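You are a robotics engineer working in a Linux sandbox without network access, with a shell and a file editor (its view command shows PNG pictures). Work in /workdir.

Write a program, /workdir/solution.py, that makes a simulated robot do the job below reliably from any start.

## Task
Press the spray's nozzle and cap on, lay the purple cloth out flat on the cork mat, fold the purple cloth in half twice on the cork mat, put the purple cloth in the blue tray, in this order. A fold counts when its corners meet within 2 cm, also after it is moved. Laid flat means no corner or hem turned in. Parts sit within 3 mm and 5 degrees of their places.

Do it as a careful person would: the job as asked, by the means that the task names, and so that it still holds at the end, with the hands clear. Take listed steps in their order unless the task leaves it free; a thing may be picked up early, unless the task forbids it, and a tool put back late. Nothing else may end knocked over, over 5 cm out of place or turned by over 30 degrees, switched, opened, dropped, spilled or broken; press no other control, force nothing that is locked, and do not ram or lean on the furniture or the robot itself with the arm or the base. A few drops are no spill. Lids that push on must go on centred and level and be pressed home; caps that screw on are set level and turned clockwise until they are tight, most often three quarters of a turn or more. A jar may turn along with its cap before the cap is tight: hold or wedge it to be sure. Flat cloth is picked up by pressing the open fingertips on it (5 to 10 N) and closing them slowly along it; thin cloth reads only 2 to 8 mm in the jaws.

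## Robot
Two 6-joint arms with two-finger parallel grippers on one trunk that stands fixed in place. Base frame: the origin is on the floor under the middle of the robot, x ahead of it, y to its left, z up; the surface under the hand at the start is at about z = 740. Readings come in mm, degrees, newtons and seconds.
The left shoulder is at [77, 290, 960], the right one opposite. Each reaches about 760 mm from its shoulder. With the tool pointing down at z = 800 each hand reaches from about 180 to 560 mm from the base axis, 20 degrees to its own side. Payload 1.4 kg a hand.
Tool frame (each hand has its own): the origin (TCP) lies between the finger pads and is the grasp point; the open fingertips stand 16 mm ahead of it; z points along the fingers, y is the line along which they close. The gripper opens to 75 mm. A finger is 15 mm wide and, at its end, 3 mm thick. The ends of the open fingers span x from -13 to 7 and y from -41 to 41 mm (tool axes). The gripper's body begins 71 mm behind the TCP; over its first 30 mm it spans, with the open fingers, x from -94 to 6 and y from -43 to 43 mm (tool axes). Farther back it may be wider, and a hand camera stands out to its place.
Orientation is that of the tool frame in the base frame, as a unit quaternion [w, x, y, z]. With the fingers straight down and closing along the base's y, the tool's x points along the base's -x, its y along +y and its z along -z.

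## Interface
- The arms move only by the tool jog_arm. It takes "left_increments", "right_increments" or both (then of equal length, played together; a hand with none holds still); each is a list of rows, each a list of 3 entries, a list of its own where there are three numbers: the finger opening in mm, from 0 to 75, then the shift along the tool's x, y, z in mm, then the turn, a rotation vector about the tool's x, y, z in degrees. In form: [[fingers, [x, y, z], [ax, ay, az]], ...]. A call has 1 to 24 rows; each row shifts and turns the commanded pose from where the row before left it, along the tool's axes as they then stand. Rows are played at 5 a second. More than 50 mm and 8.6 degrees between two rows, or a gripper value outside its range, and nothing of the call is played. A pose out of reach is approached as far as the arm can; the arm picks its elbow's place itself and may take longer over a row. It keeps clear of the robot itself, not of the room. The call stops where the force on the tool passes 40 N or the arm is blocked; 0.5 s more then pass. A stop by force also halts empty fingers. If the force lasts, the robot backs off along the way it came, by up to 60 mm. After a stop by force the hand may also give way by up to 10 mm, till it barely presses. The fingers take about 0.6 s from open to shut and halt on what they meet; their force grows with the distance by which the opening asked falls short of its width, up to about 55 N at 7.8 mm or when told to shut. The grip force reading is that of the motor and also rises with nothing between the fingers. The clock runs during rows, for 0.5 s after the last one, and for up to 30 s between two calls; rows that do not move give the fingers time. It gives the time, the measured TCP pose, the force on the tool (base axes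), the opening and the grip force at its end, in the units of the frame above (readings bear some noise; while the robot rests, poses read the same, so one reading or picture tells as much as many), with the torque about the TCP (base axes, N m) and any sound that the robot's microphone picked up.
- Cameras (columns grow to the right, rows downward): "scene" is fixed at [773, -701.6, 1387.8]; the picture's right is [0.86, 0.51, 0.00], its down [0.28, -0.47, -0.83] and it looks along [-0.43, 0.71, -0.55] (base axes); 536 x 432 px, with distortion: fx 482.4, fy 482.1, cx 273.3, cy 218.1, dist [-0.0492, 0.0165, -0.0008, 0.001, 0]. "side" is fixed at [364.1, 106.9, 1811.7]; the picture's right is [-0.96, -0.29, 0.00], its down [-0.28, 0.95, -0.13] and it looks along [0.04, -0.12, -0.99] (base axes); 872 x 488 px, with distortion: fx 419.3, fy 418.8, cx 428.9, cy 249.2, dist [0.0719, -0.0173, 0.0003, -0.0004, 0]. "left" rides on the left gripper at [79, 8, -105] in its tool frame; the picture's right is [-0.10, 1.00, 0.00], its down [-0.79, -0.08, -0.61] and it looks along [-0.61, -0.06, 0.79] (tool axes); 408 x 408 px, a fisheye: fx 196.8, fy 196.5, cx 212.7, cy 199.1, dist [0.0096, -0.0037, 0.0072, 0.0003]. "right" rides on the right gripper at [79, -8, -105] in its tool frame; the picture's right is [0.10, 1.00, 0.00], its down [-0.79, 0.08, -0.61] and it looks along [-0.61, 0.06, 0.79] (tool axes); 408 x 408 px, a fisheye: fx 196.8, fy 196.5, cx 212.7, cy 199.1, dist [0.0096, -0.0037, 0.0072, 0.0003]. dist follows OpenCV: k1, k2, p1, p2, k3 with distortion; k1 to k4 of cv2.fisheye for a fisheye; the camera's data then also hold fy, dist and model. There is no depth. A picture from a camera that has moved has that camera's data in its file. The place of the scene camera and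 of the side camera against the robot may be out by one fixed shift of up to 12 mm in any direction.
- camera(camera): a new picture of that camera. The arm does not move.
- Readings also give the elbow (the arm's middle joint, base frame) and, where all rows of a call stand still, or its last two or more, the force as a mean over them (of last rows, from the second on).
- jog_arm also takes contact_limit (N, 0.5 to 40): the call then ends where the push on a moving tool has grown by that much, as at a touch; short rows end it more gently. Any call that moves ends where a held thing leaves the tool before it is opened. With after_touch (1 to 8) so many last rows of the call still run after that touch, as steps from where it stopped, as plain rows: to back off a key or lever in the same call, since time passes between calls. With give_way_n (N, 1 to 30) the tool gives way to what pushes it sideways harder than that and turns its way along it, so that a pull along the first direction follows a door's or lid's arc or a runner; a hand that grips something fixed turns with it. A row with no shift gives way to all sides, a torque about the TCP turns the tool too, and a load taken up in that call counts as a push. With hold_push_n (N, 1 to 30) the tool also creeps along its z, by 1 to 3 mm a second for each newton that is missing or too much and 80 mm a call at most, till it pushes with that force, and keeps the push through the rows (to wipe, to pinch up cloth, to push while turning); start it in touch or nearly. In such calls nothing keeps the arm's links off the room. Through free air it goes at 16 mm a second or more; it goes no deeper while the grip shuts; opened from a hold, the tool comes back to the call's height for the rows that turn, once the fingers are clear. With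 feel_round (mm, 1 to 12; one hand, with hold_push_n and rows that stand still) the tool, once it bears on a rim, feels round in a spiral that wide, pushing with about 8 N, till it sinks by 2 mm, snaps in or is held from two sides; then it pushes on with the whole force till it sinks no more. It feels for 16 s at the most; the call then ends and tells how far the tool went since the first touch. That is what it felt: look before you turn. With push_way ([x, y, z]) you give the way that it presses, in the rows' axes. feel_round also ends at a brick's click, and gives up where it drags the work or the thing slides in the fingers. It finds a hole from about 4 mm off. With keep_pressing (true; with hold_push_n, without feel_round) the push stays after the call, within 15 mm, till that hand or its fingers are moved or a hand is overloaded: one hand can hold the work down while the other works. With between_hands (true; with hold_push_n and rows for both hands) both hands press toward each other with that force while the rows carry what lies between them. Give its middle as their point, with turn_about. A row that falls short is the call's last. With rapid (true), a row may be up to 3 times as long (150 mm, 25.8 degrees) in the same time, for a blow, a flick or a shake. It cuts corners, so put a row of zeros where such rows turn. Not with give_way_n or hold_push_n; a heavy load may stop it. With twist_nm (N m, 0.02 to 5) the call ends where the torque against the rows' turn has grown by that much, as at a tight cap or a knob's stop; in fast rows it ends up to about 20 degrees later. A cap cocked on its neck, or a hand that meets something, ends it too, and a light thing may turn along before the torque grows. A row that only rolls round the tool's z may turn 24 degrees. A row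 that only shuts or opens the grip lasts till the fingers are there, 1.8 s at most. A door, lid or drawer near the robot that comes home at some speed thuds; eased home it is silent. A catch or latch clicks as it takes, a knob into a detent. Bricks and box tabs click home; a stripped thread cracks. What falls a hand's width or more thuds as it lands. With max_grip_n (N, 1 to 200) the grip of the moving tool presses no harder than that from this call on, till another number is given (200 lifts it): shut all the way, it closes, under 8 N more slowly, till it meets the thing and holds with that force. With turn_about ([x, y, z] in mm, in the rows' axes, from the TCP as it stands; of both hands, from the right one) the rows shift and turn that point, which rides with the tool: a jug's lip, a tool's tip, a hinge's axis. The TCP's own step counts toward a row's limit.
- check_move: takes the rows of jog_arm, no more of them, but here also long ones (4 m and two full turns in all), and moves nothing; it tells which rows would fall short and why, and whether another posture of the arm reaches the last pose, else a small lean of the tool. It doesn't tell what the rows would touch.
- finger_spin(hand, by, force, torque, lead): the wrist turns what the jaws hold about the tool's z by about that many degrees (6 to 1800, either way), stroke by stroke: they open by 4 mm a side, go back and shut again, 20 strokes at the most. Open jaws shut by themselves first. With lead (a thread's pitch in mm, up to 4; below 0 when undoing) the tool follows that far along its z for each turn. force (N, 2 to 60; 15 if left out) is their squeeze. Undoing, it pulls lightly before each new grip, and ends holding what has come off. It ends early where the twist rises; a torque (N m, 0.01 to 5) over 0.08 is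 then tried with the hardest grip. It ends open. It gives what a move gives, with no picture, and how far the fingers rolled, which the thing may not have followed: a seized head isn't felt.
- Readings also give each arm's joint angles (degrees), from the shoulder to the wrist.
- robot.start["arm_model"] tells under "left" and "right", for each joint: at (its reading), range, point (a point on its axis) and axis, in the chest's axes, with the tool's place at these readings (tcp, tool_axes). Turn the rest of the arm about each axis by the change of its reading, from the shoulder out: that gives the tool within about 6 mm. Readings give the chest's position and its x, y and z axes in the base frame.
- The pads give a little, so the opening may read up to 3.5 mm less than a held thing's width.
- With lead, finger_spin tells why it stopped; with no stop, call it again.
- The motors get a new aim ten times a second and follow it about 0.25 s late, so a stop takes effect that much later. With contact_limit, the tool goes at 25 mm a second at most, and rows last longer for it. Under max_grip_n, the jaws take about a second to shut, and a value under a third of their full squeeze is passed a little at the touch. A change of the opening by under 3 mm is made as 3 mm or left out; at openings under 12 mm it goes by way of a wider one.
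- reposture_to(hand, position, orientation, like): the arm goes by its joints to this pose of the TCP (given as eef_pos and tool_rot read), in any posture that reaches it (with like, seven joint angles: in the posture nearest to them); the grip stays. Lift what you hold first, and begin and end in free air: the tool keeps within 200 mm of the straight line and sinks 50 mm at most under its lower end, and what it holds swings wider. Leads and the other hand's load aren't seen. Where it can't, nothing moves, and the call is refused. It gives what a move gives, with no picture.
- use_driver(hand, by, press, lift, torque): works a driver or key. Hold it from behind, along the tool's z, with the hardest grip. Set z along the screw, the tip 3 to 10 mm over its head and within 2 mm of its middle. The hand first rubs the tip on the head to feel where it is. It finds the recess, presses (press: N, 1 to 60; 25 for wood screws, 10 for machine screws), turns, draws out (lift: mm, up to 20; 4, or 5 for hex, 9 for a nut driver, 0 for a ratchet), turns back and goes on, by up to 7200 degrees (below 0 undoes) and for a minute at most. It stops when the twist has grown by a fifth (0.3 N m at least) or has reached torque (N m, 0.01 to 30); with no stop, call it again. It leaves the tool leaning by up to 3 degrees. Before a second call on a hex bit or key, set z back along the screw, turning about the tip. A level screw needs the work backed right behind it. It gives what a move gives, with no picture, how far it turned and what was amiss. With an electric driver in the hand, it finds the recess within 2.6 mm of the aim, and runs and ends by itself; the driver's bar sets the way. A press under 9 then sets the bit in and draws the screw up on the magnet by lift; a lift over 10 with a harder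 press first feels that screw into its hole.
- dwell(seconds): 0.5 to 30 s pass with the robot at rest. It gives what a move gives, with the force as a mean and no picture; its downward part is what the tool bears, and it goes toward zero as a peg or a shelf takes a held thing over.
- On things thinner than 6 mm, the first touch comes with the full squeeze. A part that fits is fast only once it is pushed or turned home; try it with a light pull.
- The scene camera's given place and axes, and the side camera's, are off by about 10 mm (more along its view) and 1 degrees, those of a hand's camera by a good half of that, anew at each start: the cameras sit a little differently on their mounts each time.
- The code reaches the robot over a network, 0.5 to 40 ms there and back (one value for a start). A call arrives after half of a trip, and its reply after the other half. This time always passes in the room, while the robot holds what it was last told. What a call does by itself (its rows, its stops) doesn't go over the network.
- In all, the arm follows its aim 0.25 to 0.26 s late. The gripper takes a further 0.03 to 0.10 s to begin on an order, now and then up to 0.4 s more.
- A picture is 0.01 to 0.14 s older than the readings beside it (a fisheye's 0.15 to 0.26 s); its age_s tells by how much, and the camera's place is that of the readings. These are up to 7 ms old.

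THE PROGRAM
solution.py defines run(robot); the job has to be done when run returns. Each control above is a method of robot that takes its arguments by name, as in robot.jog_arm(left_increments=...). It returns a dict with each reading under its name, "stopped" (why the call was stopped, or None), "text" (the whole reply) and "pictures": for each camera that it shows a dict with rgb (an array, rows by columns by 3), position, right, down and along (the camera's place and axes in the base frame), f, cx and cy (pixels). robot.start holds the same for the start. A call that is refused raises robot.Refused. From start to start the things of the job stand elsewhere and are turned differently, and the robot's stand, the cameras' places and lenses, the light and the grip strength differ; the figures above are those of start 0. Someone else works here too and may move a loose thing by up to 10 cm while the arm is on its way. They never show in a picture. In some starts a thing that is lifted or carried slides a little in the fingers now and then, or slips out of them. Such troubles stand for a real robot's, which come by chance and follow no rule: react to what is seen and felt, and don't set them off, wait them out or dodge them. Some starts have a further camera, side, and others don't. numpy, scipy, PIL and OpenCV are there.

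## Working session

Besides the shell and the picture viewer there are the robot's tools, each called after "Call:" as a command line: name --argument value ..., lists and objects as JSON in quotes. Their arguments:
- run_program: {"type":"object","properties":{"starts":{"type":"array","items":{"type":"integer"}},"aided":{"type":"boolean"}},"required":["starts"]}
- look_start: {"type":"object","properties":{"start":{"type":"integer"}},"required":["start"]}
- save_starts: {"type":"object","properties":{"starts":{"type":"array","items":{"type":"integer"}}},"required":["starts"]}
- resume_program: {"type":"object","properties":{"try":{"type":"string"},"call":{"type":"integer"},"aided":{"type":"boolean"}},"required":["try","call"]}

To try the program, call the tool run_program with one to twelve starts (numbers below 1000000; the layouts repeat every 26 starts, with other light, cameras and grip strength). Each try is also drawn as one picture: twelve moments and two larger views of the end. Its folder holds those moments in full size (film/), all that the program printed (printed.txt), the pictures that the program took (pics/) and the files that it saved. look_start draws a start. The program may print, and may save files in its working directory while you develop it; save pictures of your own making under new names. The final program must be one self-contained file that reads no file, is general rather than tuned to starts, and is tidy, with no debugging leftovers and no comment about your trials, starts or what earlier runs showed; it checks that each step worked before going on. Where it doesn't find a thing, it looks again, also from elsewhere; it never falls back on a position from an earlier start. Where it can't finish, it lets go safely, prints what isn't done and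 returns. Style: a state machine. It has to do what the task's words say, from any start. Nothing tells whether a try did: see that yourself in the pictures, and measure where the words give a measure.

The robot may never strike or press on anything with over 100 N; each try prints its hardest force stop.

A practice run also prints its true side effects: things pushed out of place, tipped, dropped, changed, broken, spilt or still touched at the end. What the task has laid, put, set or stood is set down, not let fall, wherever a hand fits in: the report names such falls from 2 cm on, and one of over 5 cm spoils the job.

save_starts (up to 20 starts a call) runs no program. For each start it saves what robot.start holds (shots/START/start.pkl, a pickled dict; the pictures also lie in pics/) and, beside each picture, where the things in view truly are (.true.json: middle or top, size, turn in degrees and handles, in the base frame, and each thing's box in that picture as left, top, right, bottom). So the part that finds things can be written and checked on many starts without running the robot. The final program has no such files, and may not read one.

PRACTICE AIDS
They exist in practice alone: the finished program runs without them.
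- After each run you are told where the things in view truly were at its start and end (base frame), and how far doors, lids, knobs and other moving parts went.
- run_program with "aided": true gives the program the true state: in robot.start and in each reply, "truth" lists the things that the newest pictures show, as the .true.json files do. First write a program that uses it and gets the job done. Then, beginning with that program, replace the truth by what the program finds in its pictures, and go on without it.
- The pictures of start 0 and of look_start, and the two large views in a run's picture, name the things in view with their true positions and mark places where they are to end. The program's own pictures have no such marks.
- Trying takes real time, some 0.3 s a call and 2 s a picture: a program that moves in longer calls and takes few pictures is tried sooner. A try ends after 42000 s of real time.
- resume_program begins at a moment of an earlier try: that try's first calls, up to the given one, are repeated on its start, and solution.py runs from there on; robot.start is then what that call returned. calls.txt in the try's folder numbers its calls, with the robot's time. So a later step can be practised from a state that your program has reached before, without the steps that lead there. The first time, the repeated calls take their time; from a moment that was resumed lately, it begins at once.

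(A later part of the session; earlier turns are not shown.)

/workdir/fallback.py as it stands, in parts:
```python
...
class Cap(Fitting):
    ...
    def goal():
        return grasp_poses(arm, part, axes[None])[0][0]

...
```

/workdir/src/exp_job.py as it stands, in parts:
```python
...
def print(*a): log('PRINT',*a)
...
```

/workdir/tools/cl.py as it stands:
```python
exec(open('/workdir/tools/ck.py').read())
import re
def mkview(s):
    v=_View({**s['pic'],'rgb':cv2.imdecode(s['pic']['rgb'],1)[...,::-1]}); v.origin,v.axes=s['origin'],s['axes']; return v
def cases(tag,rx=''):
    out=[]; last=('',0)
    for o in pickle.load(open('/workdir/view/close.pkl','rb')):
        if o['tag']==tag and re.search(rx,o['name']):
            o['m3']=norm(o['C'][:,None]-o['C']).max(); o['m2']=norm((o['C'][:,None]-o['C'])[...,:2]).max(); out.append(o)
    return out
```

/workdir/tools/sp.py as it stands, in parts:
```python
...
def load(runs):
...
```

```bash
cd /workdir && python3 tools/f5.py 138 139 140 141 142 | cut -c1-150
```

```text
run lean max midx midy DAx DAy Bx By Dz Az m1L m1R layout
 139    0   14   -6   -1   -3    6   -6   -5   10   10   -6    6    6    5    1
 139   10   27   -1    0   17   17  -15    9   -5    8   20    5   17   -8    1
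 139   15   16    8    0    3   15    2    4    8    3   10    2    1   -4   10
 139   25   25    3   12   -2    8    1   -1   19    0   11    6   -3    1   13
 139   25   35  -13   16   -7   26   -9   -2   -4    2   -9   -6   13    0    5
 139   30   50   12   29    5   32   -5    7   -1    8    3   -7   17   -9   21
 139   40   15    5   11   -3    3   -7   -1    7    0    5    3   11    4    6
 139   40   16    1    5    3   12    3    6    7   11   -1    4    1   -1   23
 139   40   18    0   -3    9   -4   12    9   15    0    6   12  -10   -5   18
 139   40   18    4    7    3   14    2   -1    9    4    7    6   -1   -1   18
 139   40   22   -5   -4   14   13   -3    3   18    7    8   10    4    1   18
 139   40   22    0   16   19   -2   -9   -5    0    0   -4    9   10    4    6
 139   40   23   -9  -14   -1   -6    5   -2   14    9    3   16   -2    6   17
 139   40   23    3   11    0    5    1    0   19    6    5    5    4    3   23
 139   40   25    5   14    9    8    5    2   11    8   10   11   -7   -1   17
 139   40   26    8   10   17    7  -12    1   -5   -3   13    7    8   -5    3
 139   40   34   -4  -13   -4   31   -1    8   28   20    5    3   10   -5    3
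 139   41   20   -2   -1    8   18    1   13   13    8    3    1    7   -4   23
 140    0   26  -11  -16   -8   10   -5    5    7    8  -26    9   15  -13    8
 140    0  256   -6  112   14  256   17   17   -7    4  -19   15   -6   -9    8
 140   10   25   -3  -13   11   12    0    7   12    0    1   -2   13   -8    4
 140   10   37   -2   12  -16   22   -9  -10   26    6    1    6   11   10   12
 140   10  142  -32   73   36 -114   -4   -7    7    0  -13   13    3    8   12
 140   15   22   12   -4   -1    4  -15    5    5    3   -8    2   17   -5   20
 140   30   30   11   13  -10   11   19    9    7    9   -6    4  -20  -11   24
 140   35   34   15   12    1   28   -4   -5    3   -1    2   10    4    3   22
 140   40   16   -3   -4   -8   -6   -2   -1   12    2    0   15    0   -1    9
 140   40   16    4    6    2    8    0   -4   14    8    5   -1   -1    4    9
 140   40   17   -2    2    5   16    2    2    7    2    7    4   -6   -2    9
 140   40   20    7    0   -1    5   -7   12   18   18   -2    5    8  -12   24
 140   40   23    2   -3   -9   11   -5   10   22    8    0    5    6  -11   14
 140   40   25   -7    3  -16    7    4   -3   21    9   -7    9    4    4   14
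 140   40   26   -7   -9   -3    9    8   18    3    3    0    5    1   -9    7
 140   40   26    4   16   -2   16   -3    2   10   21   -7    5   13   -2    2
 140   40   32   -1   10   -8   16   -9    1   25    9    8    5   17   -6    9
 140   40   33   17  -20    6   15  -14   -2   16    5    2    2   17    6    9
 140   40   45   12    1  -24   10   42   18   19    8  -13   24  -23   -3    7
 140   40  211    4  104    5  208   11    5   -1    9  -29    9   -2    3    2
 141   -5   48  -28   -5  -34   34    0    6    5   14   -6   -9    9   -3    0
 141    5   14    4    7    1    0   -3   -5   13    2    0    8   36    3   20
 141    5   21  -13    2    5   -6   -3    1    5   12    0    5    5   -2    0
 141    5   27   -6  -15   -7    7  -13   17   19    7   -5    2   17  -18   12
 141    5   48  -20  -16   32   20    4    7    0   -4   23    7    1   -2   12
 141   10   18   -4  -11    0    8   -1    3   13    0   16   10    2   -2    4
 141   10   26    2  -18    4   13   -1   -3    7    6    0   -2    2    4    4
 141   10   50  -25  -11   30   12    6   12    5    9   19    2    6   -8   12
 141   15   10   -2   -2    2    8   -8    2   -3   -2    5    5    5   -1   24
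 141   15   25   -3  -16   -2   16   -4    1   15    0    7   -3    8    2    8
 141   20   18    3   -8    4    4    6    7   16   13    2   -2   -6   -5   12
 141   20   40   -2  -10    7   39    5   10    5   12   -3   -2    0   -5   15
 141   25   16    5   -4    7    3    3    2   13   11    1   -4    3   -2   13
 141   25   21  -10   -3   11   15    1    6    9    8    9    7    7  -10   13
 141   30   22    3   10  -18    2   -8   -1   17    6  -13    5    9    2   24
 141   30   27   -4   19   -1    6    6    6   12    5   -3   -3    2    0   13
 141   30   29    0  -22    5   -5   10    8    3    0   -2    7   -2   -2    7
 141   40   17    8    4    0    7   -9   -5    6    3    2   -3   13   -2    2
 141   40   19   15    4   -1   10    1    2    7   -7    4    5   -3    0   20
 141   40   22    8    0    0    4   15  -13   14   13   -2    8  -15    8    7
 141   40   28   -2   -5   -8   24   27    5   21   13   -6   12   -7   -2   24
 141   40  222   -6  106   -5  222    5    6    1    1  -27    5   -3   -7    7
 142    5   16    1    6   -4   15   -4   -2    5   11   -2    6    9    3   16
 142    5   23    0    8   -4   18   15    8    9    1   -1   14    5   -8    1
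 142    5   27   12   13   -1   12    5    6   10    2    6   16   -1   -3    1
 142    5   29    7   11    2   11   12    2   18    4   10   12   -6    1   16
 142    5   38   -8   15    1   25    5   12   18   15   -2    2   -4  -12    5
 142   15   17   -3    1    2   17   13   -3   11    9   -7   16   -6    3    5
 142   20   16    9    3    4   15   -2    1    4    8   -3    7    7    3   21
 142   20   25    2   12   -1   22   -4   -3    9    6   11   14    5    4   13
 142   20   42   12   21    3   17   13   11   12    1    9    9  -12  -10   10
 142   25   28    2   12    5   22    1    0   16    7    7    2    1   -1   13
 142   35   16   -3   -3    7    7    3    3   13    0   12    7    3    4   17
 142   35   18   -9   -4   -6   15   -7    2    9    9    1    4   11    0   21
 142   39   18    1   12   13   -3   -5   -5   12    3    5   16    4    2    6
 142   40   19    7   -2    2   10    0   -2   17    0    7    1   -1    2   19
 142   40   22   12    7   -2    3   -4   -5   13    9   -1    6   -1    4    6
 142   40   22   12    7    4    8    2  -12   11    5    2    4   -5    9    3
 142   40   24   12    9    3    7    5    4   10    8    4    3   -4   -7    6
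 142   40   28   14  -20    3    7   10    3    9    0   10    6   -5   -1   17
 142   40   31    3   -9    0    8    1   20   16   22   -1    7    9   -2    3
 142   40  267    0  139   47  251   -4    4    2   -5   13   11    6   -3    3
139.0 3 [ 8.3 19.   0.3 -0.7  5.7 12.7 -6.3  2.7  4.3  7. ] [6.2 0.6 8.4 4.8 6.9 5.8 6.6 2.9]
139.0 14 [37.9 23.  -0.2  4.8  4.6  9.5 -0.8  2.1 10.8  5.1] [ 5.8 10.   7.9 10.3  6.4  4.9  9.   5.8]
140.0 4 [ 8.8 27.5 -1.4 -5.6 -3.5 12.  -7.2  1.8 12.5  4.2] [ 8.5 11.1  9.9  6.5  5.5  6.8  8.2  3. ]
140.0 12 [38.8 24.8  3.3  2.1 -3.6 11.3 -0.9  3.2 13.2  7.8] [ 7.9 10.1  6.4  7.8  8.2  7.   7.1  6.2]
141.0 9 [11.7 22.1 -2.3 -8.   1.6  9.9 -2.4  3.7 10.   5.6] [ 5.   8.3  4.  12.   5.5  6.4  6.6  5.5]
141.0 9 [33.3 22.3  2.6  0.1 -0.6  7.3  5.1  1.1 11.3  5.8] [ 7.2 10.9  8.   7.9 10.6  6.3  5.4  6.2]
142.0 9 [11.1 25.9  3.5 10.2  0.2 16.9  5.9  3.6 10.7  6.3] [6.6 5.9 2.7 4.2 7.3 5.6 4.6 4.6]
142.0 10 [37.4 22.6  5.2  0.9  2.9  8.4  0.6  0.8 12.6  6.3] [7.4 9.9 4.9 6.3 4.8 7.9 2.8 6.3]
```

```bash
cd /workdir && cat > /tmp/d1.py <<'EOF'
import re,glob,sys,numpy as np
np.set_printoptions(linewidth=200,suppress=True,precision=1)
def cs(l): return {int(a):np.array(eval(b),float) for a,b in re.findall(r'(\d):(\[[^\]]*\])',l)}
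R=[]
for r in '139 140 141 142'.split():
  for d in sorted(glob.glob(f'/workdir/runs/{r}_*')):
    s={};state=''
    for l in open(d+'/dev.txt'):
        w=l.split()
        if 'STATE' in l:
            state=w[2]
            if state=='take_end': s={}
        if state=='take_end' and w[1]=='corner' and 'goal' not in s: s['goal']=cs(l)
        if state=='take_end' and w[1]=='lifted': s['lift']=cs(l); s['w']=float(w[3][1:])
        if state=='fold_second' and w[1]=='lean': s['lean']=float(w[2])
        if state=='fold_second' and w[1]=='down': s['down']=cs(l)
        if state=='fold_second' and w[1]=='laid':
            s['laid']=cs(l)
            lo=list(s['goal']); up=[k for k in range(4) if k not in lo]
            if len(lo)!=2 or len(s['laid'])<4 or len(s['down'])<4: continue
            m=lambda k,ix: np.mean([s[k][i] for i in ix],0)[:2]
            sh=(40-s['lean'])/4; off=np.array([sh,-(3.5+sh/2)]) if r=='142' else np.array([-2,-2.])
            R.append((int(r),s['lean'],*m('goal',lo),*(m('down',lo)-m('goal',lo)),*(m('laid',lo)-m('down',lo)),*(m('down',up)-off),*(m('laid',up)-m('down',up)),*(m('laid',up)-off),*(m('laid',up)-off-m('laid',lo))))
R=np.array(R); R=R[np.abs(R[:,-2:]).max(1)<45]
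names='goal(B,C) move_till_down move_release up_down up_release up_laid total'.split()
for k,t in ((R[:,1]<22,'low'),(R[:,1]>=22,'high')):
    X=R[k]; print(t,len(X))
    for i,n in enumerate(names): print('  %-15s'%n,X[:,2+2*i:4+2*i].mean(0),X[:,2+2*i:4+2*i].std(0))
EOF
python3 /tmp/d1.py
```

```text
low 30
  goal(B,C)       [3.5 5.2] [2.6 3.6]
  move_till_down  [ 2.9 -4.2] [2.6 3.4]
  move_release    [-0.5 -0.3] [1. 1.]
  up_down         [24.4  5.4] [3.5 6.5]
  up_release      [-21.2   0.8] [6.5 6.4]
  up_laid         [3.2 6.1] [7.9 8.7]
  total           [-2.7  5.5] [8.6 9.2]
high 49
  goal(B,C)       [3.  5.3] [2.5 3.3]
  move_till_down  [ 3.4 -3.3] [4.5 5. ]
  move_release    [-0.8 -0.8] [1.3 1. ]
  up_down         [22.7  5.5] [5.4 4.5]
  up_release      [-12.9  -4.4] [8.7 4.8]
  up_laid         [9.8 1.1] [9.3 6.1]
  total           [ 4.2 -0.1] [10.9  7.6]
```

```bash
cd /workdir && cat tools/geo.py; cat /tmp/g1.py; cat /tmp/g2.py; cat tools/cz.py
```

```text
# cache outline + pile features for fold2/tray/fold1 cases
exec(open('/workdir/tools/cl.py').read())
src=open('/workdir/src/pile.py').read().replace("        self.spread = pdist(points).max()\n","        self.spread = pdist(points).max(); self.points=np.array(points)-35.; self.blunt=blunt; self.notch=notch.max(); self.npt=middle[notch.argmax(), :2]-35.\n")
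exec(src)
class Q: pass
out=[]
for tag in ('fold2','tray','fold1'):
  for o in cases(tag):
    if tag!='fold1' and o['m2']>60: continue
    if tag=='fold1' and not o['name'].startswith(('141','140','139')): continue
    try:
        if 'mount' in o and len(o['mount'])==4 and np.ndim(o['mount'][0])==1: h=Hold(*o['mount'][:3],0.); v=mkview(o['views'][0])
        else: q=Q(); q.corners=o['quad']; q.ways=np.roll(q.corners,-1,0)-q.corners; h=Hold.on(q,along(90.),along(180.),0.); v=mkview(o['views'][1])
        sv=[mkview(s) for s in o['survey']]
        c=o['C'].mean(0); plan=TopMap(c-[330,330,0],c+[330,330,0])
        seen=outline_in(sv,plan,747. if tag=='tray' else 745.)
        p=Pile(v,h,750.); q=Quad(seen)
        B=np.array([h.way,h.side,UP]); f=lambda x:(x-at_height(h.corner,743.))@B.T
        out.append(dict(name=o['name'],tag=tag,m2=o['m2'],m3=o['m3'],C=f(o['C']),pts=f(seen.points)[:,:2],quad=f(q.corners)[:,:2],area=seen.area,P=p.points,blunt=p.blunt,notch=p.notch,npt=p.npt,spread=p.spread,apart=p.apart))
    except Exception as e: print(o['name'],repr(e)[:80])
pickle.dump(out,open('/workdir/view/geo.pkl','wb')); print(len(out))
import pickle,numpy as np
np.set_printoptions(precision=0,suppress=True,linewidth=220)
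G=[o for o in pickle.load(open('/workdir/view/geo.pkl','rb')) if o['tag']!='fold1' and o['spread']<26]
I=lambda x:str(np.round(x).astype(int).tolist()).replace(' ','')
for o in sorted(G,key=lambda o:o['m3']):
    p=o['pts']; K=p[(p@[1,-1]).argmax()]; M=p[(p@[-1,1]).argmax()]; X=p[(p@[1,1]).argmax()]; L=p[(p@[1,1]).argmin()]
    print(o['name'].ljust(11),o['tag'][0],'%2d %2d | %2d %2d'%(o['m3'],o['m2'],o['spread'],o['apart']),'a%.3f'%o['area'],'DABC',I(o['C'][:,:2]),'top',I(o['P'][-1]),'L',I(L),'K',I(K),'M',I(M),'X',I(X))
import pickle,numpy as np
np.set_printoptions(precision=2,suppress=True,linewidth=220)
G=[o for o in pickle.load(open('/workdir/view/geo.pkl','rb')) if o['tag']!='fold1' and o['m2']<45]
seen=set();H=[]
for o in G:
    k=(o['name'].split(':')[0],o['tag'],int(o['name'].split(':')[1])//200)
    if k not in seen: seen.add(k); H.append(o)
n=np.linalg.norm
for tag in ('fold2','tray'):
  R=[]
  for o in H:
    if o['tag']!=tag: continue
    p=o['pts']; K=p[(p@[1,-1]).argmax()]; M=p[(p@[-1,1]).argmax()]; X=p[(p@[1,1]).argmax()]; L=p[(p@[1,1]).argmin()]
    near=p[n(p-L,axis=1)<35]; Lm=near.min(0)
    nk=p[n(p-K,axis=1)<30]; nm=p[n(p-M,axis=1)<30]
    q=o['quad']; Kq=q[(q@[1,-1]).argmax()]; Mq=q[(q@[-1,1]).argmax()]; Xq=q[(q@[1,1]).argmax()]; Lq=q[(q@[1,1]).argmin()]
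    C=o['C'][:,:2]; lo=C.min(0)
    R.append([o['name'],*(C[2:].max(0)-lo),*(C.mean(0)-lo),nk[:,0].max()-Lm[0],nm[:,1].max()-Lm[1],n(Kq-Lq),n(Mq-Lq),n(X-L),n(Xq-Lq),n(Kq-Mq),o['area']*1000,*(o['P'][-1]-o['P'].min(0)),o['m3'],o['apart'],n(C[2:].mean(0)-lo)])
  A=np.array([r[1:] for r in R],float); names='hid0 hid1 mean0 mean1 KL ML KLq MLq XL XLq KMq area top0 top1 m3 apart hid'.split()
  print(tag,len(A)); cc=np.corrcoef(A.T)
  print(' '*6,*['%5s'%s for s in names])
  for i in (0,1,2,3,14,16): print('%6s'%names[i],*['%5.2f'%x for x in cc[i]])
  for y,xs in ((0,[4]),(0,[4,12]),(0,[6]),(0,[6,12]),(2,[4]),(1,[5]),(1,[7]),(1,[5,13]),(3,[5])):
    X=np.c_[A[:,xs],np.ones(len(A))]; w=np.linalg.lstsq(X,A[:,y],rcond=None)[0]; print(names[y],[names[x] for x in xs],w,'res',(X@w-A[:,y]).std().round(1),'sd',A[:,y].std().round(1))
  for r in sorted(R,key=lambda r:r[-3]): print(r[0].ljust(12),*['%5d'%x for x in r[1:]])
# usage: cz.py RUNGLOB.. : collect close views into /workdir/view/close.pkl (list of dicts: name, tag, views, corners D A B C, quad)
exec(open('/workdir/tools/ck.py').read())
import re
out=pickle.load(open('/workdir/view/close.pkl','rb')) if os.path.exists('/workdir/view/close.pkl') else []
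have={o['name'] for o in out}
for r in sys.argv[1:]:
  for d in sorted(glob.glob(f'/workdir/runs/{r}')):
    try: S,mat=shots(d.split('/')[-1])
    except Exception as e: print(d,'no shots'); continue
    prs=[(int(re.match(r'\[(\d+)',l)[1]),eval(re.search(r'MISS1 (\S+)',l)[1])) for l in open(d+'/dev.txt') if 'MISS1' in l]
    cur=None; sur=[]
    def slim(v): return dict(pic={**v.pic,'rgb':cv2.imencode('.png',v.bgr)[1]},origin=v.origin,axes=v.axes,tag=v.tag)
    for v in S:
        t=v.tag or ''
        if t.startswith('survey_'):
            if cur: sur=[]
            cur=None; sur=sur[-1:]+[v]
        if t.startswith('close_') and v.fisheye:
            if cur is None:
                (D,A),(C,B)=[p for n,p in prs if n<=v.n][-1]
                cur=dict(name=d.split('/')[-1].replace('_start','/')+f':{v.n}',tag=t[6:],views=[],survey=[slim(s) for s in sur],C=tru(v,mat,'cloth','own_corners')[[D,A,B,C]],quad=v.mount[0],mount=v.mount)
                if cur['name'] not in have: out.append(cur)
            cur['views'].append(slim(v))
pickle.dump(out,open('/workdir/view/close.pkl','wb')); print(len(out),{t:sum(o['tag']==t for o in out) for t in {o['tag'] for o in out}})
```

```bash
cd /workdir && time tools/py tools/cz.py '142_*' && time tools/py tools/geo.py | tail -3 && python3 /tmp/g1.py | grep "^142" | cut -c1-220; grep -h "QUAD tray\|MISS2 tray" runs/142_start*/dev.txt | cut -c1-100 | paste - - | awk '{$3="";print}' | cut -c1-140
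```

```text
373 {'fold2': 140, 'tray': 32, 'fold1': 201}
278
142/47:902  t 13 13 | 13 14 a0.264 DABC [[11,-1],[0,3],[4,11],[6,9]] top [10,1] L [7,2] K [163,4] M [20,153] X [153,145]
142/32:459  t 14 13 | 11 13 a0.253 DABC [[12,19],[4,16],[4,8],[6,8]] top [12,17] L [13,2] K [151,12] M [18,158] X [147,152]
142/43:886  t 14 12 | 13 15 a0.261 DABC [[4,-2],[-3,3],[8,-1],[7,-1]] top [9,-1] L [11,-4] K [161,1] M [10,144] X [157,138]
142/31:446  f 14 14 | 14 28 a0.254 DABC [[15,10],[1,13],[7,4],[10,16]] top [15,14] L [8,4] K [150,5] M [15,147] X [150,148]
142/31:421  f 14 14 | 13 27 a0.254 DABC [[15,10],[1,14],[7,3],[10,16]] top [12,17] L [9,4] K [147,4] M [15,148] X [154,147]
142/39:724  t 15 14 |  5  8 a0.255 DABC [[8,9],[-2,10],[-3,18],[0,15]] top [5,9] L [6,3] K [146,8] M [12,159] X [154,144]
142/47:867  f 15 15 | 16 17 a0.267 DABC [[19,3],[4,8],[9,15],[8,13]] top [17,5] L [5,5] K [148,7] M [9,160] X [141,158]
142/47:847  f 16 15 | 18 20 a0.267 DABC [[19,3],[4,7],[9,15],[8,13]] top [22,4] L [2,7] K [148,8] M [8,160] X [139,159]
142/43:851  f 16 11 | 12 14 a0.254 DABC [[8,3],[0,10],[9,2],[6,5]] top [11,5] L [12,-2] K [140,0] M [3,150] X [145,150]
142/32:670  t 16 13 | 14 16 a0.251 DABC [[11,4],[5,6],[5,13],[2,14]] top [16,3] L [18,2] K [153,6] M [28,158] X [162,152]
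142/31:401  f 17 17 | 14 32 a0.253 DABC [[18,12],[1,14],[7,3],[10,16]] top [16,17] L [9,3] K [145,3] M [14,147] X [158,143]
142/32:965  f 18 18 | 19 26 a0.256 DABC [[15,3],[21,17],[2,15],[7,10]] top [8,11] L [4,12] K [149,2] M [5,150] X [147,150]
142/32:945  f 18 16 | 21 24 a0.256 DABC [[15,5],[18,18],[2,16],[7,11]] top [16,6] L [3,14] K [148,3] M [6,153] X [147,151]
142/47:657  f 18 16 | 17 30 a0.235 DABC [[13,16],[-2,10],[10,7],[8,0]] top [6,16] L [1,7] K [135,0] M [8,146] X [139,147]
142/47:677  f 19 18 | 20 26 a0.238 DABC [[19,17],[4,11],[18,6],[16,-1]] top [9,8] L [7,10] K [140,-2] M [15,146] X [147,146]
142/45:514  f 19 10 | 19 26 a0.266 DABC [[10,10],[1,13],[7,18],[9,18]] top [9,8] L [5,4] K [137,9] M [-7,143] X [148,155]
142/45:534  f 20 17 | 12 14 a0.267 DABC [[4,2],[-1,11],[9,18],[12,17]] top [4,3] L [4,-1] K [138,7] M [-6,143] X [148,155]
142/27:553  f 21 19 | 14 16 a0.251 DABC [[21,12],[3,8],[9,3],[2,18]] top [14,8] L [8,4] K [142,-3] M [12,146] X [154,148]
142/27:587  t 21 20 | 20 21 a0.251 DABC [[16,-1],[-1,4],[3,3],[0,13]] top [11,3] L [6,1] K [159,2] M [14,139] X [160,139]
142/32:425  f 22 17 | 18 19 a0.243 DABC [[8,6],[5,4],[-2,20],[2,16]] top [8,6] L [9,-1] K [139,-2] M [2,145] X [141,145]
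142/29:872  t 22 20 | 22 24 a0.252 DABC [[13,13],[3,17],[-3,26],[7,27]] top [14,17] L [11,10] K [152,9] M [28,162] X [167,143]
142/29:837  f 22 21 | 22 24 a0.258 DABC [[13,6],[5,10],[-3,19],[9,21]] top [15,8] L [9,4] K [142,5] M [5,156] X [148,151]
142/27:533  f 23 21 | 20 21 a0.251 DABC [[22,12],[4,9],[9,3],[2,18]] top [23,18] L [10,3] K [141,-3] M [12,146] X [154,148]
142/32:999  t 23 23 | 19 21 a0.238 DABC [[4,9],[8,20],[-12,11],[-5,1]] top [9,7] L [2,4] K [139,13] M [16,162] X [141,149]
142/32:635  f 24 21 | 24 25 a0.262 DABC [[16,4],[9,7],[5,15],[1,21]] top [17,4] L [13,2] K [145,7] M [11,152] X [150,153]
142/45:569  t 24 24 | 14 18 a0.269 DABC [[6,3],[1,5],[19,15],[24,13]] top [8,3] L [5,6] K [160,10] M [16,146] X [169,141]
142/39:689  f 25 25 | 22 27 a0.249 DABC [[24,1],[2,0],[-2,5],[2,1]] top [22,7] L [3,-2] K [145,3] M [-1,147] X [136,148]
142/27:1002 f 27 26 | 18 19 a0.256 DABC [[20,4],[8,6],[7,17],[2,23]] top [23,4] L [8,5] K [146,6] M [15,154] X [148,151]
142/43:508  t 28 28 | 11 13 a0.293 DABC [[8,1],[2,4],[29,12],[27,14]] top [10,3] L [11,3] K [176,4] M [12,144] X [181,139]
142/43:473  f 28 28 |  9 12 a0.282 DABC [[10,2],[3,6],[29,11],[27,21]] top [11,3] L [6,5] K [152,-2] M [7,142] X [160,149]
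142/29:406  f 31 23 | 12 14 a0.247 DABC [[16,1],[8,2],[31,2],[11,6]] top [18,4] L [9,-3] K [144,-7] M [23,145] X [148,141]
142/29:441  t 33 32 | 18 19 a0.248 DABC [[17,16],[2,19],[29,1],[9,1]] top [19,18] L [12,3] K [161,10] M [35,158] X [145,155]
142/31:602  f 38 34 | 24 25 a0.240 DABC [[43,8],[18,11],[20,-1],[9,5]] top [26,22] L [6,3] K [144,-4] M [23,142] X [149,140]
[584] QUAD  area 0.25 sides [151.6 146.2 152.7 146.4] gaps [5.6 0.5 7.1 9.2] wob 6.7 [584] MISS2 tray max 21 first ['[17,3,7]', '[-7,7,-1]']
[438] QUAD  area 0.25 sides [163.7 143.8 127.7 163.6] gaps [11.2 2.9 13. 3.5] wob 10.4 [438] MISS2 tray max 33 first ['[15,1,-1]', '[-20,-5,
[869] QUAD  area 0.25 sides [148.2 142.9 145.7 164.5] gaps [15.3 2.9 7.6 8. ] wob 9.6 [869] MISS2 tray max 22 first ['[11,0,6]', '[9,4,-3]']
[634] QUAD  area 0.26 sides [159.2 136.3 166.1 147. ] gaps [10.7 1.2 9.6 16. ] wob 10.4 [634] MISS2 tray max 37 first ['[20,5,1]', '[-9,-1,-
[456] QUAD  area 0.25 sides [153. 142. 144.6 162.1] gaps [12.2 3. 5. 10.3] wob 8.4 [456] MISS2 tray max 14 first ['[7,5,-1]', '[2,0,-6]'] se
[667] QUAD  area 0.25 sides [149.3 146.3 148.5 155.5] gaps [14.5 0.8 8.5 3.2] wob 9.2 [667] MISS2 tray max 16 first ['[6,0,3]', '[-3,1,-2]']
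[996] QUAD  area 0.24 sides [140.2 144.9 135.6 163.7] gaps [3.7 3.6 6.4 7.6] wob 5.3 [996] MISS2 tray max 23 first ['[-4,-11,4]', '[7,-10,-1
[721] QUAD  area 0.26 sides [148.2 140. 155.3 159.3] gaps [6.5 0.7 8.4 4.8] wob 5.7 [721] MISS2 tray max 15 first ['[9,3,9]', '[4,-1,-4]'] s
[505] QUAD  area 0.29 sides [174.5 145.1 176.1 153. ] gaps [ 9.7 0.9 8.6 10.7] wob 7.4 [505] MISS2 tray max 28 first ['[7,-1,9]', '[-2,2,-1]
[883] QUAD  area 0.26 sides [161.3 145.2 155.7 147.2] gaps [5.4 0.4 8.4 6.7] wob 6.2 [883] MISS2 tray max 14 first ['[9,-1,11]', '[-1,0,-2]'
[566] QUAD  area 0.27 sides [158.4 144.7 163.4 155.4] gaps [ 8.5 2.1 10.7 9.7] wob 7.4 [566] MISS2 tray max 24 first ['[5,-1,11]', '[5,-1,-1
[709] QUAD  area 0.26 sides [170.6 143.7 149.4 149.4] gaps [12.2 1.9 7.8 11.9] wob 10.2 [709] MISS2 tray max 32 first ['[9,4,3]', '[4,-5,-5]
[899] QUAD  area 0.26 sides [162.6 145.3 154.2 152.4] gaps [ 7.1 0.4 8.7 11.8] wob 8.8 [899] MISS2 tray max 13 first ['[12,1,-1]', '[2,-1,-1
real	0m15.719s
user	0m14.540s
sys	0m1.270s

real	0m52.707s
user	0m51.428s
sys	0m2.849s
```

```bash
cd /workdir && cat > /tmp/d2.py <<'EOF'
import re,glob,sys,numpy as np
np.set_printoptions(linewidth=200,suppress=True,precision=2)
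def cs(l): return {int(a):np.array(eval(b),float) for a,b in re.findall(r'(\d):(\[[^\]]*\])',l)}
R=[]
for r in '139 140 141 142'.split():
  for d in sorted(glob.glob(f'/workdir/runs/{r}_*')):
    s={};state=''
    for l in open(d+'/dev.txt'):
        w=l.split()
        if 'QUAD fold1' in l: sides=sorted(map(float,re.search(r'sides \[([^\]]*)',l)[1].split()))
        if 'MISS1' in l: m1=[eval(x) for x in re.findall(r"'(\[[^']*)'",l)]; (D,A),(C,B)=eval(w[2])
        if 'STATE' in l:
            state=w[2]
            if state=='take_end': s={}
        if state=='take_end' and w[1]=='corner' and 'goal' not in s: s['goal']=cs(l)
        if state=='take_end' and w[1]=='lifted': s['lift']=cs(l); s['w']=float(w[3][1:])
        if state=='take_end' and w[1]=='rake': s['rake']=eval(re.search(r"'(\[[^']*)'",l)[1]); s['depth']=float(w[3][:-1])
        if state=='fold_second' and w[1]=='lean': s['lean']=float(w[2])
        if state=='fold_second' and w[1]=='down': s['down']=cs(l)
        if state=='fold_second' and w[1]=='laid':
            s['laid']=cs(l)
            if len(s['goal'])!=2 or len(s['laid'])<4 or len(s['down'])<4 or len(s['lift'])<2: continue
            m=lambda k,ix: np.mean([s[k][i] for i in ix],0)
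            sh=(40-s['lean'])/4; off=np.array([sh,-(3.5+sh/2),0]) if r=='142' else np.array([-2,-2.,0])
            up=[D,A]; lo=[B,C]
            R.append((int(r),s['lean'],s['w']*10,s['rake'][0],s['rake'][1],*m1[0][:2],*m('lift',up),*(m('down',up)-off),*(m('laid',up)-off)[:2],*(m('down',lo)-m('goal',lo))[:2],*(s['laid'][D]-s['laid'][A])[:2],s['laid'][D][2]))
R=np.array(R); R=R[np.abs(R[:,13:15]).max(1)<45]
names='run lean w rk0 rk1 m1x m1y li0 li1 li2 dn0 dn1 dn2 la0 la1 mv0 mv1 DA0 DA1 Dz'.split()
print(*['%4s'%n for n in names])
X=R[R[:,1]>=22]
for r in sorted(X.tolist(),key=lambda r:r[13]): print(*['%4d'%x for x in r])
cc=np.corrcoef(R.T)
print('    ',*['%4s'%n for n in names])
for i in range(13,20): print('%4s'%names[i],*['%4d'%(100*x) for x in cc[i]])
EOF
python3 /tmp/d2.py
```

```text
 run lean    w  rk0  rk1  m1x  m1y  li0  li1  li2  dn0  dn1  dn2  la0  la1  mv0  mv1  DA0  DA1   Dz
 140   40   25   -1    3    2    2   -2   -8   17   14    6   26  -15   -4    3   -1   15   -7   17
 139   40   23   -3    4    3   16   -2   -4    4   27   10   19   -7   12    4   -4   -6    1   15
 139   40   22   -2   -1    5    3   -5  -15   12   26   -3   22   -4    7    4   -2   31    4   29
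 142   40   34   -6    3   10    6   -2  -15   24    6   -4   31   -3  -14   17   -6    7   -4   10
 140   40   27   -2    3    0   15   -2  -10   10   21    2   22   -2    3    0   -2   -6    7   13
 142   35   23   -5    6    1    4   -2  -11    3   23    4   16    0   13    1   -2   15    5   10
 141   30   27   -4    7   -2    7   -1  -12    3   24    3   18    0   -1   15  -10   -5   -5    8
 141   25   26    1    3    1   -4   -8  -10    3   26    4   21    0   -1    1   -2    3   -7   14
 142   40   22    2   -5    7    1   -1  -10   12   20    3   23    0   -2    0    0   10   -2   18
 139   40   25    2    4    6   12   -2  -13   12   25   -1   22    1    0    5   -5   -4   -9   16
 139   40   30    0    3    8   10   -3  -10    6   30    9   18    3    9    3    0   14  -14   19
 142   35   20   -6    5   12    7   -2   -5   10   18    6   23    3    4    4   -3    7   -6   14
 141   40   31   -1    2   -6   12   -6   -9    4   30    5   20    3    3    6  -12   23   10   22
 141   25   24   -4    3    9    7   -1   -1   10   21   11   25    3   11    0   -1   15  -11   10
 140   40   27   -3    3    0    5   -1   -7    9   20    7   23    6    3    0    0   11    9   24
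 142   40   26   -4    3    2    4   -1  -10   14   18    2   24    6    0    0    0    7   -4   18
 140   40   21   -3    3    7    4   -1   -4   10   18   11   22    8    4    3   -5   16   -5   15
 140   40   22   -3    3    5   -1   -1   -5   14   17    8   24    8   -1   -3   -3    8   -1   15
 141   40   25   -3    4    4    5    2  -14   16   14   -3   20    8  -10    1   -2   10    1   15
 141   40   24   -2    1    2   -3   -2  -11   16   16    4   24    8    0    0   -1    7    1    7
 142   40   23   -4    1   -1    6   -1   -8   10   18    4   21    8   -2    0    3    3    2   17
 140   40   23   -2    3  -13   24   -7  -15   12   22    0   27    9   -9    6  -10   12   23   20
 141   40   23   -4    3   -2    8   -1   -5   14   15    8   24    9    2    2   -1    4    0   15
 140   40   27   -3    8    0    5   -1  -13    5   23    3   17    9    6   11   -6    9    4    8
 142   40   23   -1    3    4    3   -2   -8   14   16    3   25    9   -1   -2    0    7   -3   11
 142   25   26   -3    8    7    2   -6   -9    2   26    4   21    9    1   -1   -1   21   -6   17
 139   40   24   -2    3    7    6   -3   -7    6   29    6   19   10    1    1   -1   14   -3   10
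 140   30   20   -3    3   -6    4   -1   -3    8   19    8   21   10    0   -1    2   12    9    8
 142   40   28   -5    6   -1    7   -1   -9   12   18    4   22   10   -1   14   -7    8    0   17
 140   40   31   -4    3   -7    9   -1    0   10   18   15   24   12    4    0   -3    7   16   22
 139   40   32    3    1   12   16   -2  -16    7   27   -1   18   13   -1   15  -31    6  -11   19
 139   40   22   -3    3   10   11   -2   -3   11   22    9   21   14    1    1    0    7  -10   12
 142   40   27   -2    2    5   16   -1   -4    7   19    9   20   14    2   -1   -2   -3  -13   13
 139   40   24   -7    5   -1    4   -1   -7   16   20    9   25   15    0    4   -2   12   -3    8
 141   30   27   -4    2  -13    5   -2  -11    5   23    4   15   15    1    1   -2    2   18   18
 139   25   26    0    2   11    6   -9   -7    8   28    5   23   16    0    0    0    8    1   20
 139   40   24   -9    4    3    1   -2   -8    6   29    5   21   16    2    5   -3   18   -7   16
 139   40   23   -4    8    5    3   -1  -10    7   28    4   17   16    0    1   -1    3    3    8
 140   40   23   -5    4   -2    5   -1  -10   12   19    2   23   16   -2    8   -4    5    2   19
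 139   40   22   -3    2   13    7   -1   -7   14   23    5   24   17    0    4   -2    6  -17    8
 139   25   26    0    7   -9   -6   -2    2    4   31   18   19   17   20    1   -1   25    7    6
 140   35   22    0    3    2   10   -5   -9    9   23    4   19   18   -9    2    0   28    0    5
 140   40   35   -7    5   -8   12    3   -8    9   21    6   19   19    1    4   -1  -23   12   10
 140   40   24   -2    4   -7    5   -3  -10   -8   30    7   14   20    0    0   -3   16    2   11
 139   40   24   -4    3    5    5   -6  -15    7   30    1   24   20   -2    4   -2    5    0   20
 139   40   29   -2    4   -4    9    7   -9    8   22   14   14   20    9    1    0   -1  -20    5
 140   40   22   -3    5    8    5   -7   -4    0   28   10   20   20    5    5   -2   15    8   26
 141   30   26   -5    5   -3   -3   -6  -12    2   29    5   16   29    3    6   -5    6    1   13
 139   30   23   -1    3    3   -7   -2  -11    1   31    5   13   37   -7    3   -7   32   -4    1
      run lean    w  rk0  rk1  m1x  m1y  li0  li1  li2  dn0  dn1  dn2  la0  la1  mv0  mv1  DA0  DA1   Dz
 la0  -27   29    0  -23   24  -10   -2   -1   -7  -35   34    8  -45  100  -22   -1    8    0   15   -5
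 la1   -1  -43   -5   13   12   -3  -15    9   43  -32   23   61  -28  -22  100  -18    8   18    0   -9
 mv0    1   11   37   -1   26   10   12   -8  -25    7    0  -18    3   -1  -18  100  -60    1   -8    7
 mv1   -2    9  -28  -26    1    1  -22   10   18    3  -12   15   -1    8    8  -60  100   -6    1   -9
 DA0    8  -28  -25   21    2   11  -35  -40   10  -13   32   16   -6    0   18    1   -6   99    4    2
 DA1    1    1    2   -7   -9  -64    1  -13  -17  -16    4    3  -24   15    0   -8    1    4  100   26
  Dz   -1   23   11   11  -12    1   14  -43   -4  -20   11   -4   -2   -5   -9    7   -9    2   26  100
```

```bash
cd /workdir && cat > /tmp/g3.py <<'EOF'
import pickle,numpy as np
from scipy.spatial.distance import pdist
np.set_printoptions(precision=2,suppress=True,linewidth=220)
G=[o for o in pickle.load(open('/workdir/view/geo.pkl','rb')) if o['tag']!='fold1']
n=np.linalg.norm
I=lambda x:str(np.round(x).astype(int).tolist()).replace(' ','')
for o in G:
    q=o['quad']; K=q[(q@[1,-1]).argmax()]; M=q[(q@[-1,1]).argmax()]; X=q[(q@[1,1]).argmax()]; L=q[(q@[1,1]).argmin()]
    o['s']=np.array([n(K-L),n(X-M),n(M-L),n(X-K)])
    C=o['C']; o['adj']=max(n(C[0]-C[1]),n(C[1]-C[2]),n(C[2]-C[3]),n(C[0]-C[3]))
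for o in sorted(G,key=lambda o:o['apart']):
    if o['apart']<24: print(o['name'].ljust(11),o['tag'][0],'est %2d %2d b%2d n%d| true %2d %2d %2d'%(o['spread'],o['apart'],o['blunt'],o['notch'],o['m3'],o['m2'],o['adj']),'*' if o['m3']>20.5 else ' ','a%.3f'%o['area'],I(o['s']),I(o['C']),'top',I(o['P'][-1]))
EOF
python3 /tmp/g3.py
```

```text
141/54:898  t est  3  7 b 3 n1| true 14 12 14   a0.250 [147,154,156,141] [[5,10,12],[-1,11,11],[2,22,15],[2,13,4]] top [3,11]
140/72:812  f est  5  8 b 3 n0| true 22 21 22 * a0.237 [139,141,150,150] [[6,1,8],[2,0,6],[13,20,9],[7,5,3]] top [7,2]
142/39:724  t est  5  8 b 1 n2| true 15 14 13   a0.255 [148,155,159,140] [[8,9,13],[-2,10,4],[-3,18,8],[0,15,4]] top [5,9]
140/76:911  t est  6  9 b 4 n1| true 23 23 23 * a0.253 [155,152,150,143] [[2,9,9],[-3,5,7],[17,17,6],[3,3,4]] top [2,6]
140/72:833  f est  6  9 b 3 n0| true 23 22 23 * a0.237 [140,141,149,150] [[7,0,7],[2,0,5],[14,19,8],[7,5,3]] top [9,1]
140/76:877  f est  7 10 b 1 n2| true 18 18 18   a0.238 [137,149,149,147] [[9,4,9],[4,2,7],[15,17,5],[0,8,1]] top [3,5]
139/1:304   t est  9 11 b 2 n0| true 13 10 11   a0.242 [155,145,146,142] [[9,3,10],[0,2,11],[-1,1,2],[4,-3,2]] top [11,4]
142/43:473  f est  9 12 b 1 n2| true 28 28 27 * a0.282 [159,162,151,164] [[10,2,10],[3,6,1],[29,11,1],[27,21,1]] top [11,3]
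139/1:266   f est  9 12 b 2 n0| true 14 11 14   a0.250 [149,148,143,156] [[7,6,11],[1,3,11],[3,1,1],[8,-5,1]] top [7,6]
119/7:309   f est  9 12 b 5 n0| true 25 25 25 * a0.244 [161,133,141,157] [[19,6,14],[14,1,12],[36,-3,1],[15,12,4]] top [22,6]
141/91:938  t est 10 13 b 2 n0| true 31 30 31 * a0.281 [177,164,155,140] [[12,6,9],[8,13,9],[38,12,3],[38,13,2]] top [15,7]
142/32:459  t est 11 13 b 2 n1| true 14 13 13   a0.253 [153,145,162,142] [[12,19,17],[4,16,18],[4,8,19],[6,8,13]] top [12,17]
142/43:508  t est 11 13 b 2 n1| true 28 28 28 * a0.293 [174,176,153,145] [[8,1,11],[2,4,2],[29,12,3],[27,14,2]] top [10,3]
141/78:718  f est 11 13 b 4 n0| true 21 18 17 * a0.245 [148,140,148,155] [[2,11,6],[7,16,13],[3,2,3],[2,-1,1]] top [1,12]
140/61:768  f est 12 13 b 3 n1| true 13 10 13   a0.245 [144,145,148,154] [[1,9,9],[6,1,3],[8,4,2],[9,2,1]] top [0,11]
142/29:406  f est 12 14 b 3 n1| true 31 23 31 * a0.247 [150,148,144,152] [[16,1,17],[8,2,23],[31,2,2],[11,6,1]] top [18,4]
140/76:856  f est 10 14 b 6 n0| true 20 13 20   a0.238 [136,150,150,147] [[9,7,19],[4,6,19],[11,17,11],[0,9,1]] top [10,8]
139/6:801   f est 12 14 b 4 n1| true 15 14 15   a0.257 [145,150,152,158] [[15,3,8],[12,0,1],[2,10,7],[3,3,1]] top [14,6]
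139/6:825   f est 12 14 b 2 n1| true 15 15 14   a0.258 [145,150,153,157] [[16,3,8],[12,0,2],[2,9,7],[3,3,1]] top [14,1]
142/43:851  f est 12 14 b 4 n2| true 16 11 16   a0.254 [146,145,152,158] [[8,3,14],[0,10,1],[9,2,3],[6,5,1]] top [11,5]
142/45:534  f est 12 14 b 5 n0| true 20 17 20   a0.267 [140,156,161,160] [[4,2,12],[-1,11,1],[9,18,2],[12,17,1]] top [4,3]
141/72:401  f est 10 14 b 6 n0| true 18 18 18   a0.261 [148,142,168,153] [[12,5,11],[4,2,1],[6,20,5],[3,19,4]] top [14,8]
142/47:902  t est 13 14 b 2 n0| true 13 13 12   a0.264 [163,154,152,145] [[11,-1,6],[0,3,7],[4,11,3],[6,9,2]] top [10,1]
142/43:886  t est 13 15 b 3 n0| true 14 12 14   a0.261 [161,156,148,145] [[4,-2,13],[-3,3,2],[8,-1,4],[7,-1,2]] top [9,-1]
141/59:889  t est  5 15 b 8 n1| true 13  6 13   a0.247 [145,153,151,145] [[6,5,14],[1,5,14],[0,5,11],[1,6,2]] top [6,6]
139/13:513  t est 14 15 b 4 n0| true 19 13 18   a0.250 [146,152,155,145] [[11,6,16],[5,6,2],[-1,14,3],[0,13,2]] top [13,6]
119/4:333   f est 14 16 b 3 n0| true 16 14 12   a0.261 [148,144,161,157] [[12,5,10],[1,12,9],[3,18,4],[4,12,4]] top [12,7]
142/27:553  f est 14 16 b 1 n2| true 21 19 21 * a0.251 [149,149,146,152] [[21,12,9],[3,8,1],[9,3,2],[2,18,1]] top [14,8]
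140/72:868  t est 11 16 b 7 n1| true 21 21 19 * a0.251 [154,152,147,145] [[1,2,5],[-5,8,6],[8,21,8],[0,7,4]] top [-2,6]
142/32:670  t est 14 16 b 2 n0| true 16 13 16   a0.251 [150,148,155,146] [[11,4,12],[5,6,9],[5,13,4],[2,14,2]] top [16,3]
141/59:854  f est  6 16 b 9 n2| true 22 19 21 * a0.262 [150,149,160,153] [[10,11,15],[6,11,14],[2,12,9],[15,27,1]] top [8,15]
139/10:609  f est 15 16 b 5 n1| true 16 15 16   a0.258 [146,142,159,160] [[14,2,9],[-1,5,4],[9,11,5],[5,13,1]] top [15,3]
141/56:593  f est 15 16 b 2 n1| true 26 26 23 * a0.270 [161,150,151,157] [[17,3,7],[4,6,7],[27,7,2],[30,6,1]] top [19,4]
140/61:1171 t est 15 16 b 4 n0| true 13  7 13   a0.259 [152,157,153,145] [[3,8,15],[-1,8,8],[-3,12,7],[2,11,2]] top [8,8]
140/76:689  t est 15 16 b 2 n0| true 21 20 21 * a0.262 [151,151,160,147] [[16,5,9],[3,2,9],[1,7,5],[1,18,2]] top [15,1]
139/23:918  f est 16 17 b 5 n0| true 16 14 16   a0.259 [147,151,153,157] [[14,5,8],[2,8,12],[6,6,2],[0,9,1]] top [17,7]
141/56:723  f est 16 17 b 1 n1| true 26 26 23 * a0.266 [160,150,154,152] [[18,3,7],[3,8,7],[26,9,2],[29,7,1]] top [18,4]
142/47:867  f est 16 17 b 3 n0| true 15 15 15   a0.267 [155,139,163,161] [[19,3,5],[4,8,8],[9,15,3],[8,13,1]] top [17,5]
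140/61:747  f est 16 17 b 3 n1| true 16 11 16   a0.245 [144,145,148,154] [[1,10,13],[7,2,3],[8,4,2],[9,3,1]] top [0,11]
140/61:1136 f est 16 17 b 4 n0| true 14 11 14   a0.260 [146,146,159,158] [[10,6,12],[3,9,6],[0,12,5],[3,12,1]] top [14,6]
141/56:322  f est 16 17 b 2 n1| true 18 17 18   a0.244 [153,137,148,151] [[11,7,14],[3,7,1],[20,3,7],[17,2,1]] top [11,12]
141/56:619  f est 16 18 b 3 n0| true 26 26 23 * a0.270 [160,152,153,156] [[17,2,7],[3,7,7],[26,8,2],[29,7,1]] top [19,5]
142/45:569  t est 14 18 b 6 n0| true 24 24 23 * a0.269 [159,163,156,144] [[6,3,13],[1,5,2],[19,15,3],[24,13,2]] top [8,3]
140/76:633  f est 16 18 b 4 n0| true 30 28 28 * a0.252 [148,145,156,151] [[19,8,8],[7,0,10],[5,7,5],[-2,27,1]] top [22,10]
141/56:645  f est 17 18 b 2 n1| true 25 25 22 * a0.266 [159,150,154,152] [[17,2,7],[4,7,7],[26,8,2],[29,7,1]] top [19,3]
139/1:587   t est 17 18 b 1 n1| true 28 28 28 * a0.261 [167,154,138,151] [[16,-3,6],[-1,19,11],[11,9,12],[0,-4,8]] top [18,-2]
141/56:697  f est 17 18 b 2 n1| true 26 26 23 * a0.268 [159,152,153,154] [[17,3,7],[3,8,7],[26,8,2],[29,7,1]] top [20,4]
141/56:671  f est 17 18 b 2 n1| true 26 26 23 * a0.268 [162,149,154,153] [[18,2,7],[3,7,7],[26,8,2],[29,7,1]] top [19,3]
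140/76:654  f est 17 19 b 5 n0| true 29 28 28 * a0.253 [148,145,156,151] [[20,9,7],[7,0,8],[5,8,4],[-1,28,1]] top [22,11]
139/10:637  f est 16 19 b 6 n0| true 15 15 15   a0.259 [147,142,159,160] [[15,1,6],[0,5,2],[9,11,4],[6,13,1]] top [16,4]
142/29:441  t est 18 19 b 2 n0| true 33 32 33 * a0.248 [164,127,164,144] [[17,16,10],[2,19,11],[29,1,6],[9,1,2]] top [19,18]
142/27:1002 f est 18 19 b 4 n0| true 27 26 27 * a0.256 [153,144,158,151] [[20,4,12],[8,6,4],[7,17,7],[2,23,2]] top [23,4]
141/56:356  t est 18 19 b 4 n2| true 20 19 20 * a0.258 [162,157,146,143] [[9,8,20],[-1,9,2],[18,5,7],[14,2,2]] top [13,5]
140/61:803  t est 18 19 b 4 n0| true 20 17 20   a0.263 [155,164,146,148] [[-4,10,12],[2,3,3],[6,3,3],[10,0,2]] top [-1,11]
142/32:425  f est 18 19 b 3 n1| true 22 17 19 * a0.243 [145,147,144,151] [[8,6,17],[5,4,13],[-2,20,3],[2,16,4]] top [8,6]
141/54:864  f est 18 20 b 3 n1| true 17 16 16   a0.262 [151,146,157,157] [[15,7,7],[8,7,4],[4,19,13],[10,11,1]] top [9,7]
139/3:750   f est 19 20 b 2 n2| true 26 25 19 * a0.255 [147,148,156,151] [[16,0,3],[10,17,8],[6,24,8],[3,10,11]] top [16,1]
142/47:847  f est 18 20 b 5 n0| true 16 15 16   a0.267 [155,139,163,161] [[19,3,5],[4,7,9],[9,15,3],[8,13,1]] top [22,4]
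141/64:809  f est 18 20 b 5 n3| true 27 27 27 * a0.245 [145,142,148,155] [[3,14,17],[0,9,6],[27,14,3],[11,1,1]] top [2,17]
119/19:347  f est 12 20 b 9 n1| true 20 12 20   a0.260 [150,148,154,156] [[16,10,19],[4,10,13],[5,14,9],[7,8,1]] top [15,14]
139/3:722   f est 18 20 b 3 n3| true 26 26 18 * a0.256 [147,149,157,151] [[16,1,8],[10,18,10],[5,25,10],[3,13,13]] top [16,2]
141/91:903  f est 17 20 b 7 n1| true 16 10 16   a0.269 [146,169,152,155] [[14,1,14],[10,8,12],[17,8,3],[15,11,1]] top [15,11]
139/3:788   t est 17 21 b 2 n3| true 26 26 21 * a0.258 [148,146,162,150] [[7,0,6],[0,20,9],[-4,24,9],[-5,8,12]] top [9,0]
139/13:476  f est 19 21 b 4 n0| true 21 15 21 * a0.260 [148,148,158,154] [[16,5,16],[10,5,1],[2,11,2],[3,12,1]] top [19,5]
140/64:609  f est 20 21 b 3 n2| true 37 28 35 * a0.242 [144,149,145,149] [[36,14,27],[14,-1,7],[8,9,3],[18,0,1]] top [9,20]
142/27:587  t est 20 21 b 4 n1| true 21 20 21 * a0.251 [152,152,147,146] [[16,-1,9],[-1,4,2],[3,3,3],[0,13,2]] top [11,3]
140/61:969  f est 20 21 b 5 n2| true 17 16 17   a0.255 [150,149,150,153] [[16,8,13],[0,13,8],[8,6,7],[6,8,6]] top [19,8]
142/32:999  t est 19 21 b 5 n0| true 23 23 22 * a0.238 [140,135,164,145] [[4,9,10],[8,20,6],[-12,11,8],[-5,1,7]] top [9,7]
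142/27:533  f est 20 21 b 4 n0| true 23 21 23 * a0.251 [148,150,147,152] [[22,12,10],[4,9,2],[9,3,3],[2,18,1]] top [23,18]
119/4:309   f est 20 21 b 3 n0| true 18 13 15   a0.263 [147,146,164,155] [[13,10,18],[2,16,17],[6,21,6],[5,15,6]] top [15,11]
119/19:323  f est 13 21 b10 n1| true 21 12 21 * a0.260 [150,147,154,156] [[16,10,20],[4,9,13],[5,14,10],[6,7,1]] top [17,14]
141/78:752  t est 19 22 b 6 n0| true 32 30 29 * a0.244 [149,154,143,142] [[0,19,9],[18,21,11],[-2,1,3],[-2,-3,2]] top [-2,18]
139/23:956  t est 20 22 b 3 n1| true 23 23 22 * a0.252 [160,142,158,140] [[10,19,9],[-3,25,11],[7,5,7],[2,2,6]] top [11,23]
141/72:436  t est 10 22 b 8 n5| true 18 16 18   a0.256 [146,159,160,141] [[8,4,15],[-3,4,3],[0,19,7],[-1,18,6]] top [10,5]
140/66:956  f est 10 22 b15 n3| true 23 16 23 * a0.260 [147,148,158,157] [[12,20,24],[1,11,10],[15,20,9],[5,15,2]] top [9,19]
140/61:1115 f est 20 22 b 6 n0| true 16 12 16   a0.260 [146,147,159,158] [[12,7,15],[4,9,9],[0,12,7],[4,12,1]] top [17,7]
119/9:445   f est 12 22 b14 n3| true 20 16 20 * a0.254 [145,141,159,157] [[12,15,20],[3,1,9],[4,12,1],[6,11,1]] top [9,13]
141/72:380  f est  9 22 b11 n5| true 19 18 19   a0.259 [148,141,166,153] [[13,4,15],[3,4,1],[6,19,8],[4,20,8]] top [13,8]
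139/17:805  f est 22 23 b 4 n2| true 25 22 25 * a0.267 [149,150,157,161] [[22,-1,12],[15,9,9],[6,8,10],[4,13,1]] top [25,0]
141/64:844  t est 21 23 b 6 n0| true 29 29 29 * a0.263 [159,151,157,144] [[0,16,19],[-4,14,8],[26,16,4],[12,2,3]] top [-1,18]
140/66:977  f est 19 23 b 8 n0| true 18 15 18   a0.259 [145,148,158,157] [[4,13,19],[-1,12,7],[14,17,5],[4,14,1]] top [6,12]
141/76:476  f est 16 23 b14 n0| true 21 18 21 * a0.251 [146,145,154,151] [[13,14,19],[9,0,7],[1,17,4],[2,9,1]] top [18,11]
119/15:460  f est 22 23 b 1 n2| true 30 23 30 * a0.250 [152,140,150,156] [[23,1,20],[3,9,10],[17,8,14],[0,6,1]] top [21,18]
139/17:871  t est 22 23 b 4 n0| true 21 21 21 * a0.245 [163,133,159,139] [[24,5,12],[8,11,14],[3,6,15],[5,7,2]] top [28,4]
141/64:788  f est 17 23 b 9 n0| true 27 27 27 * a0.245 [145,142,148,155] [[7,16,20],[0,9,8],[27,14,3],[10,0,1]] top [8,18]
139/13:452  f est 20 23 b 7 n0| true 25 17 25 * a0.258 [147,148,157,154] [[18,7,20],[10,6,1],[1,10,3],[3,11,1]] top [22,10]
139/18:297  f est 22 23 b 1 n0| true 17 16 17   a0.256 [149,140,156,159] [[16,2,9],[2,5,4],[1,8,4],[2,9,1]] top [20,21]
```

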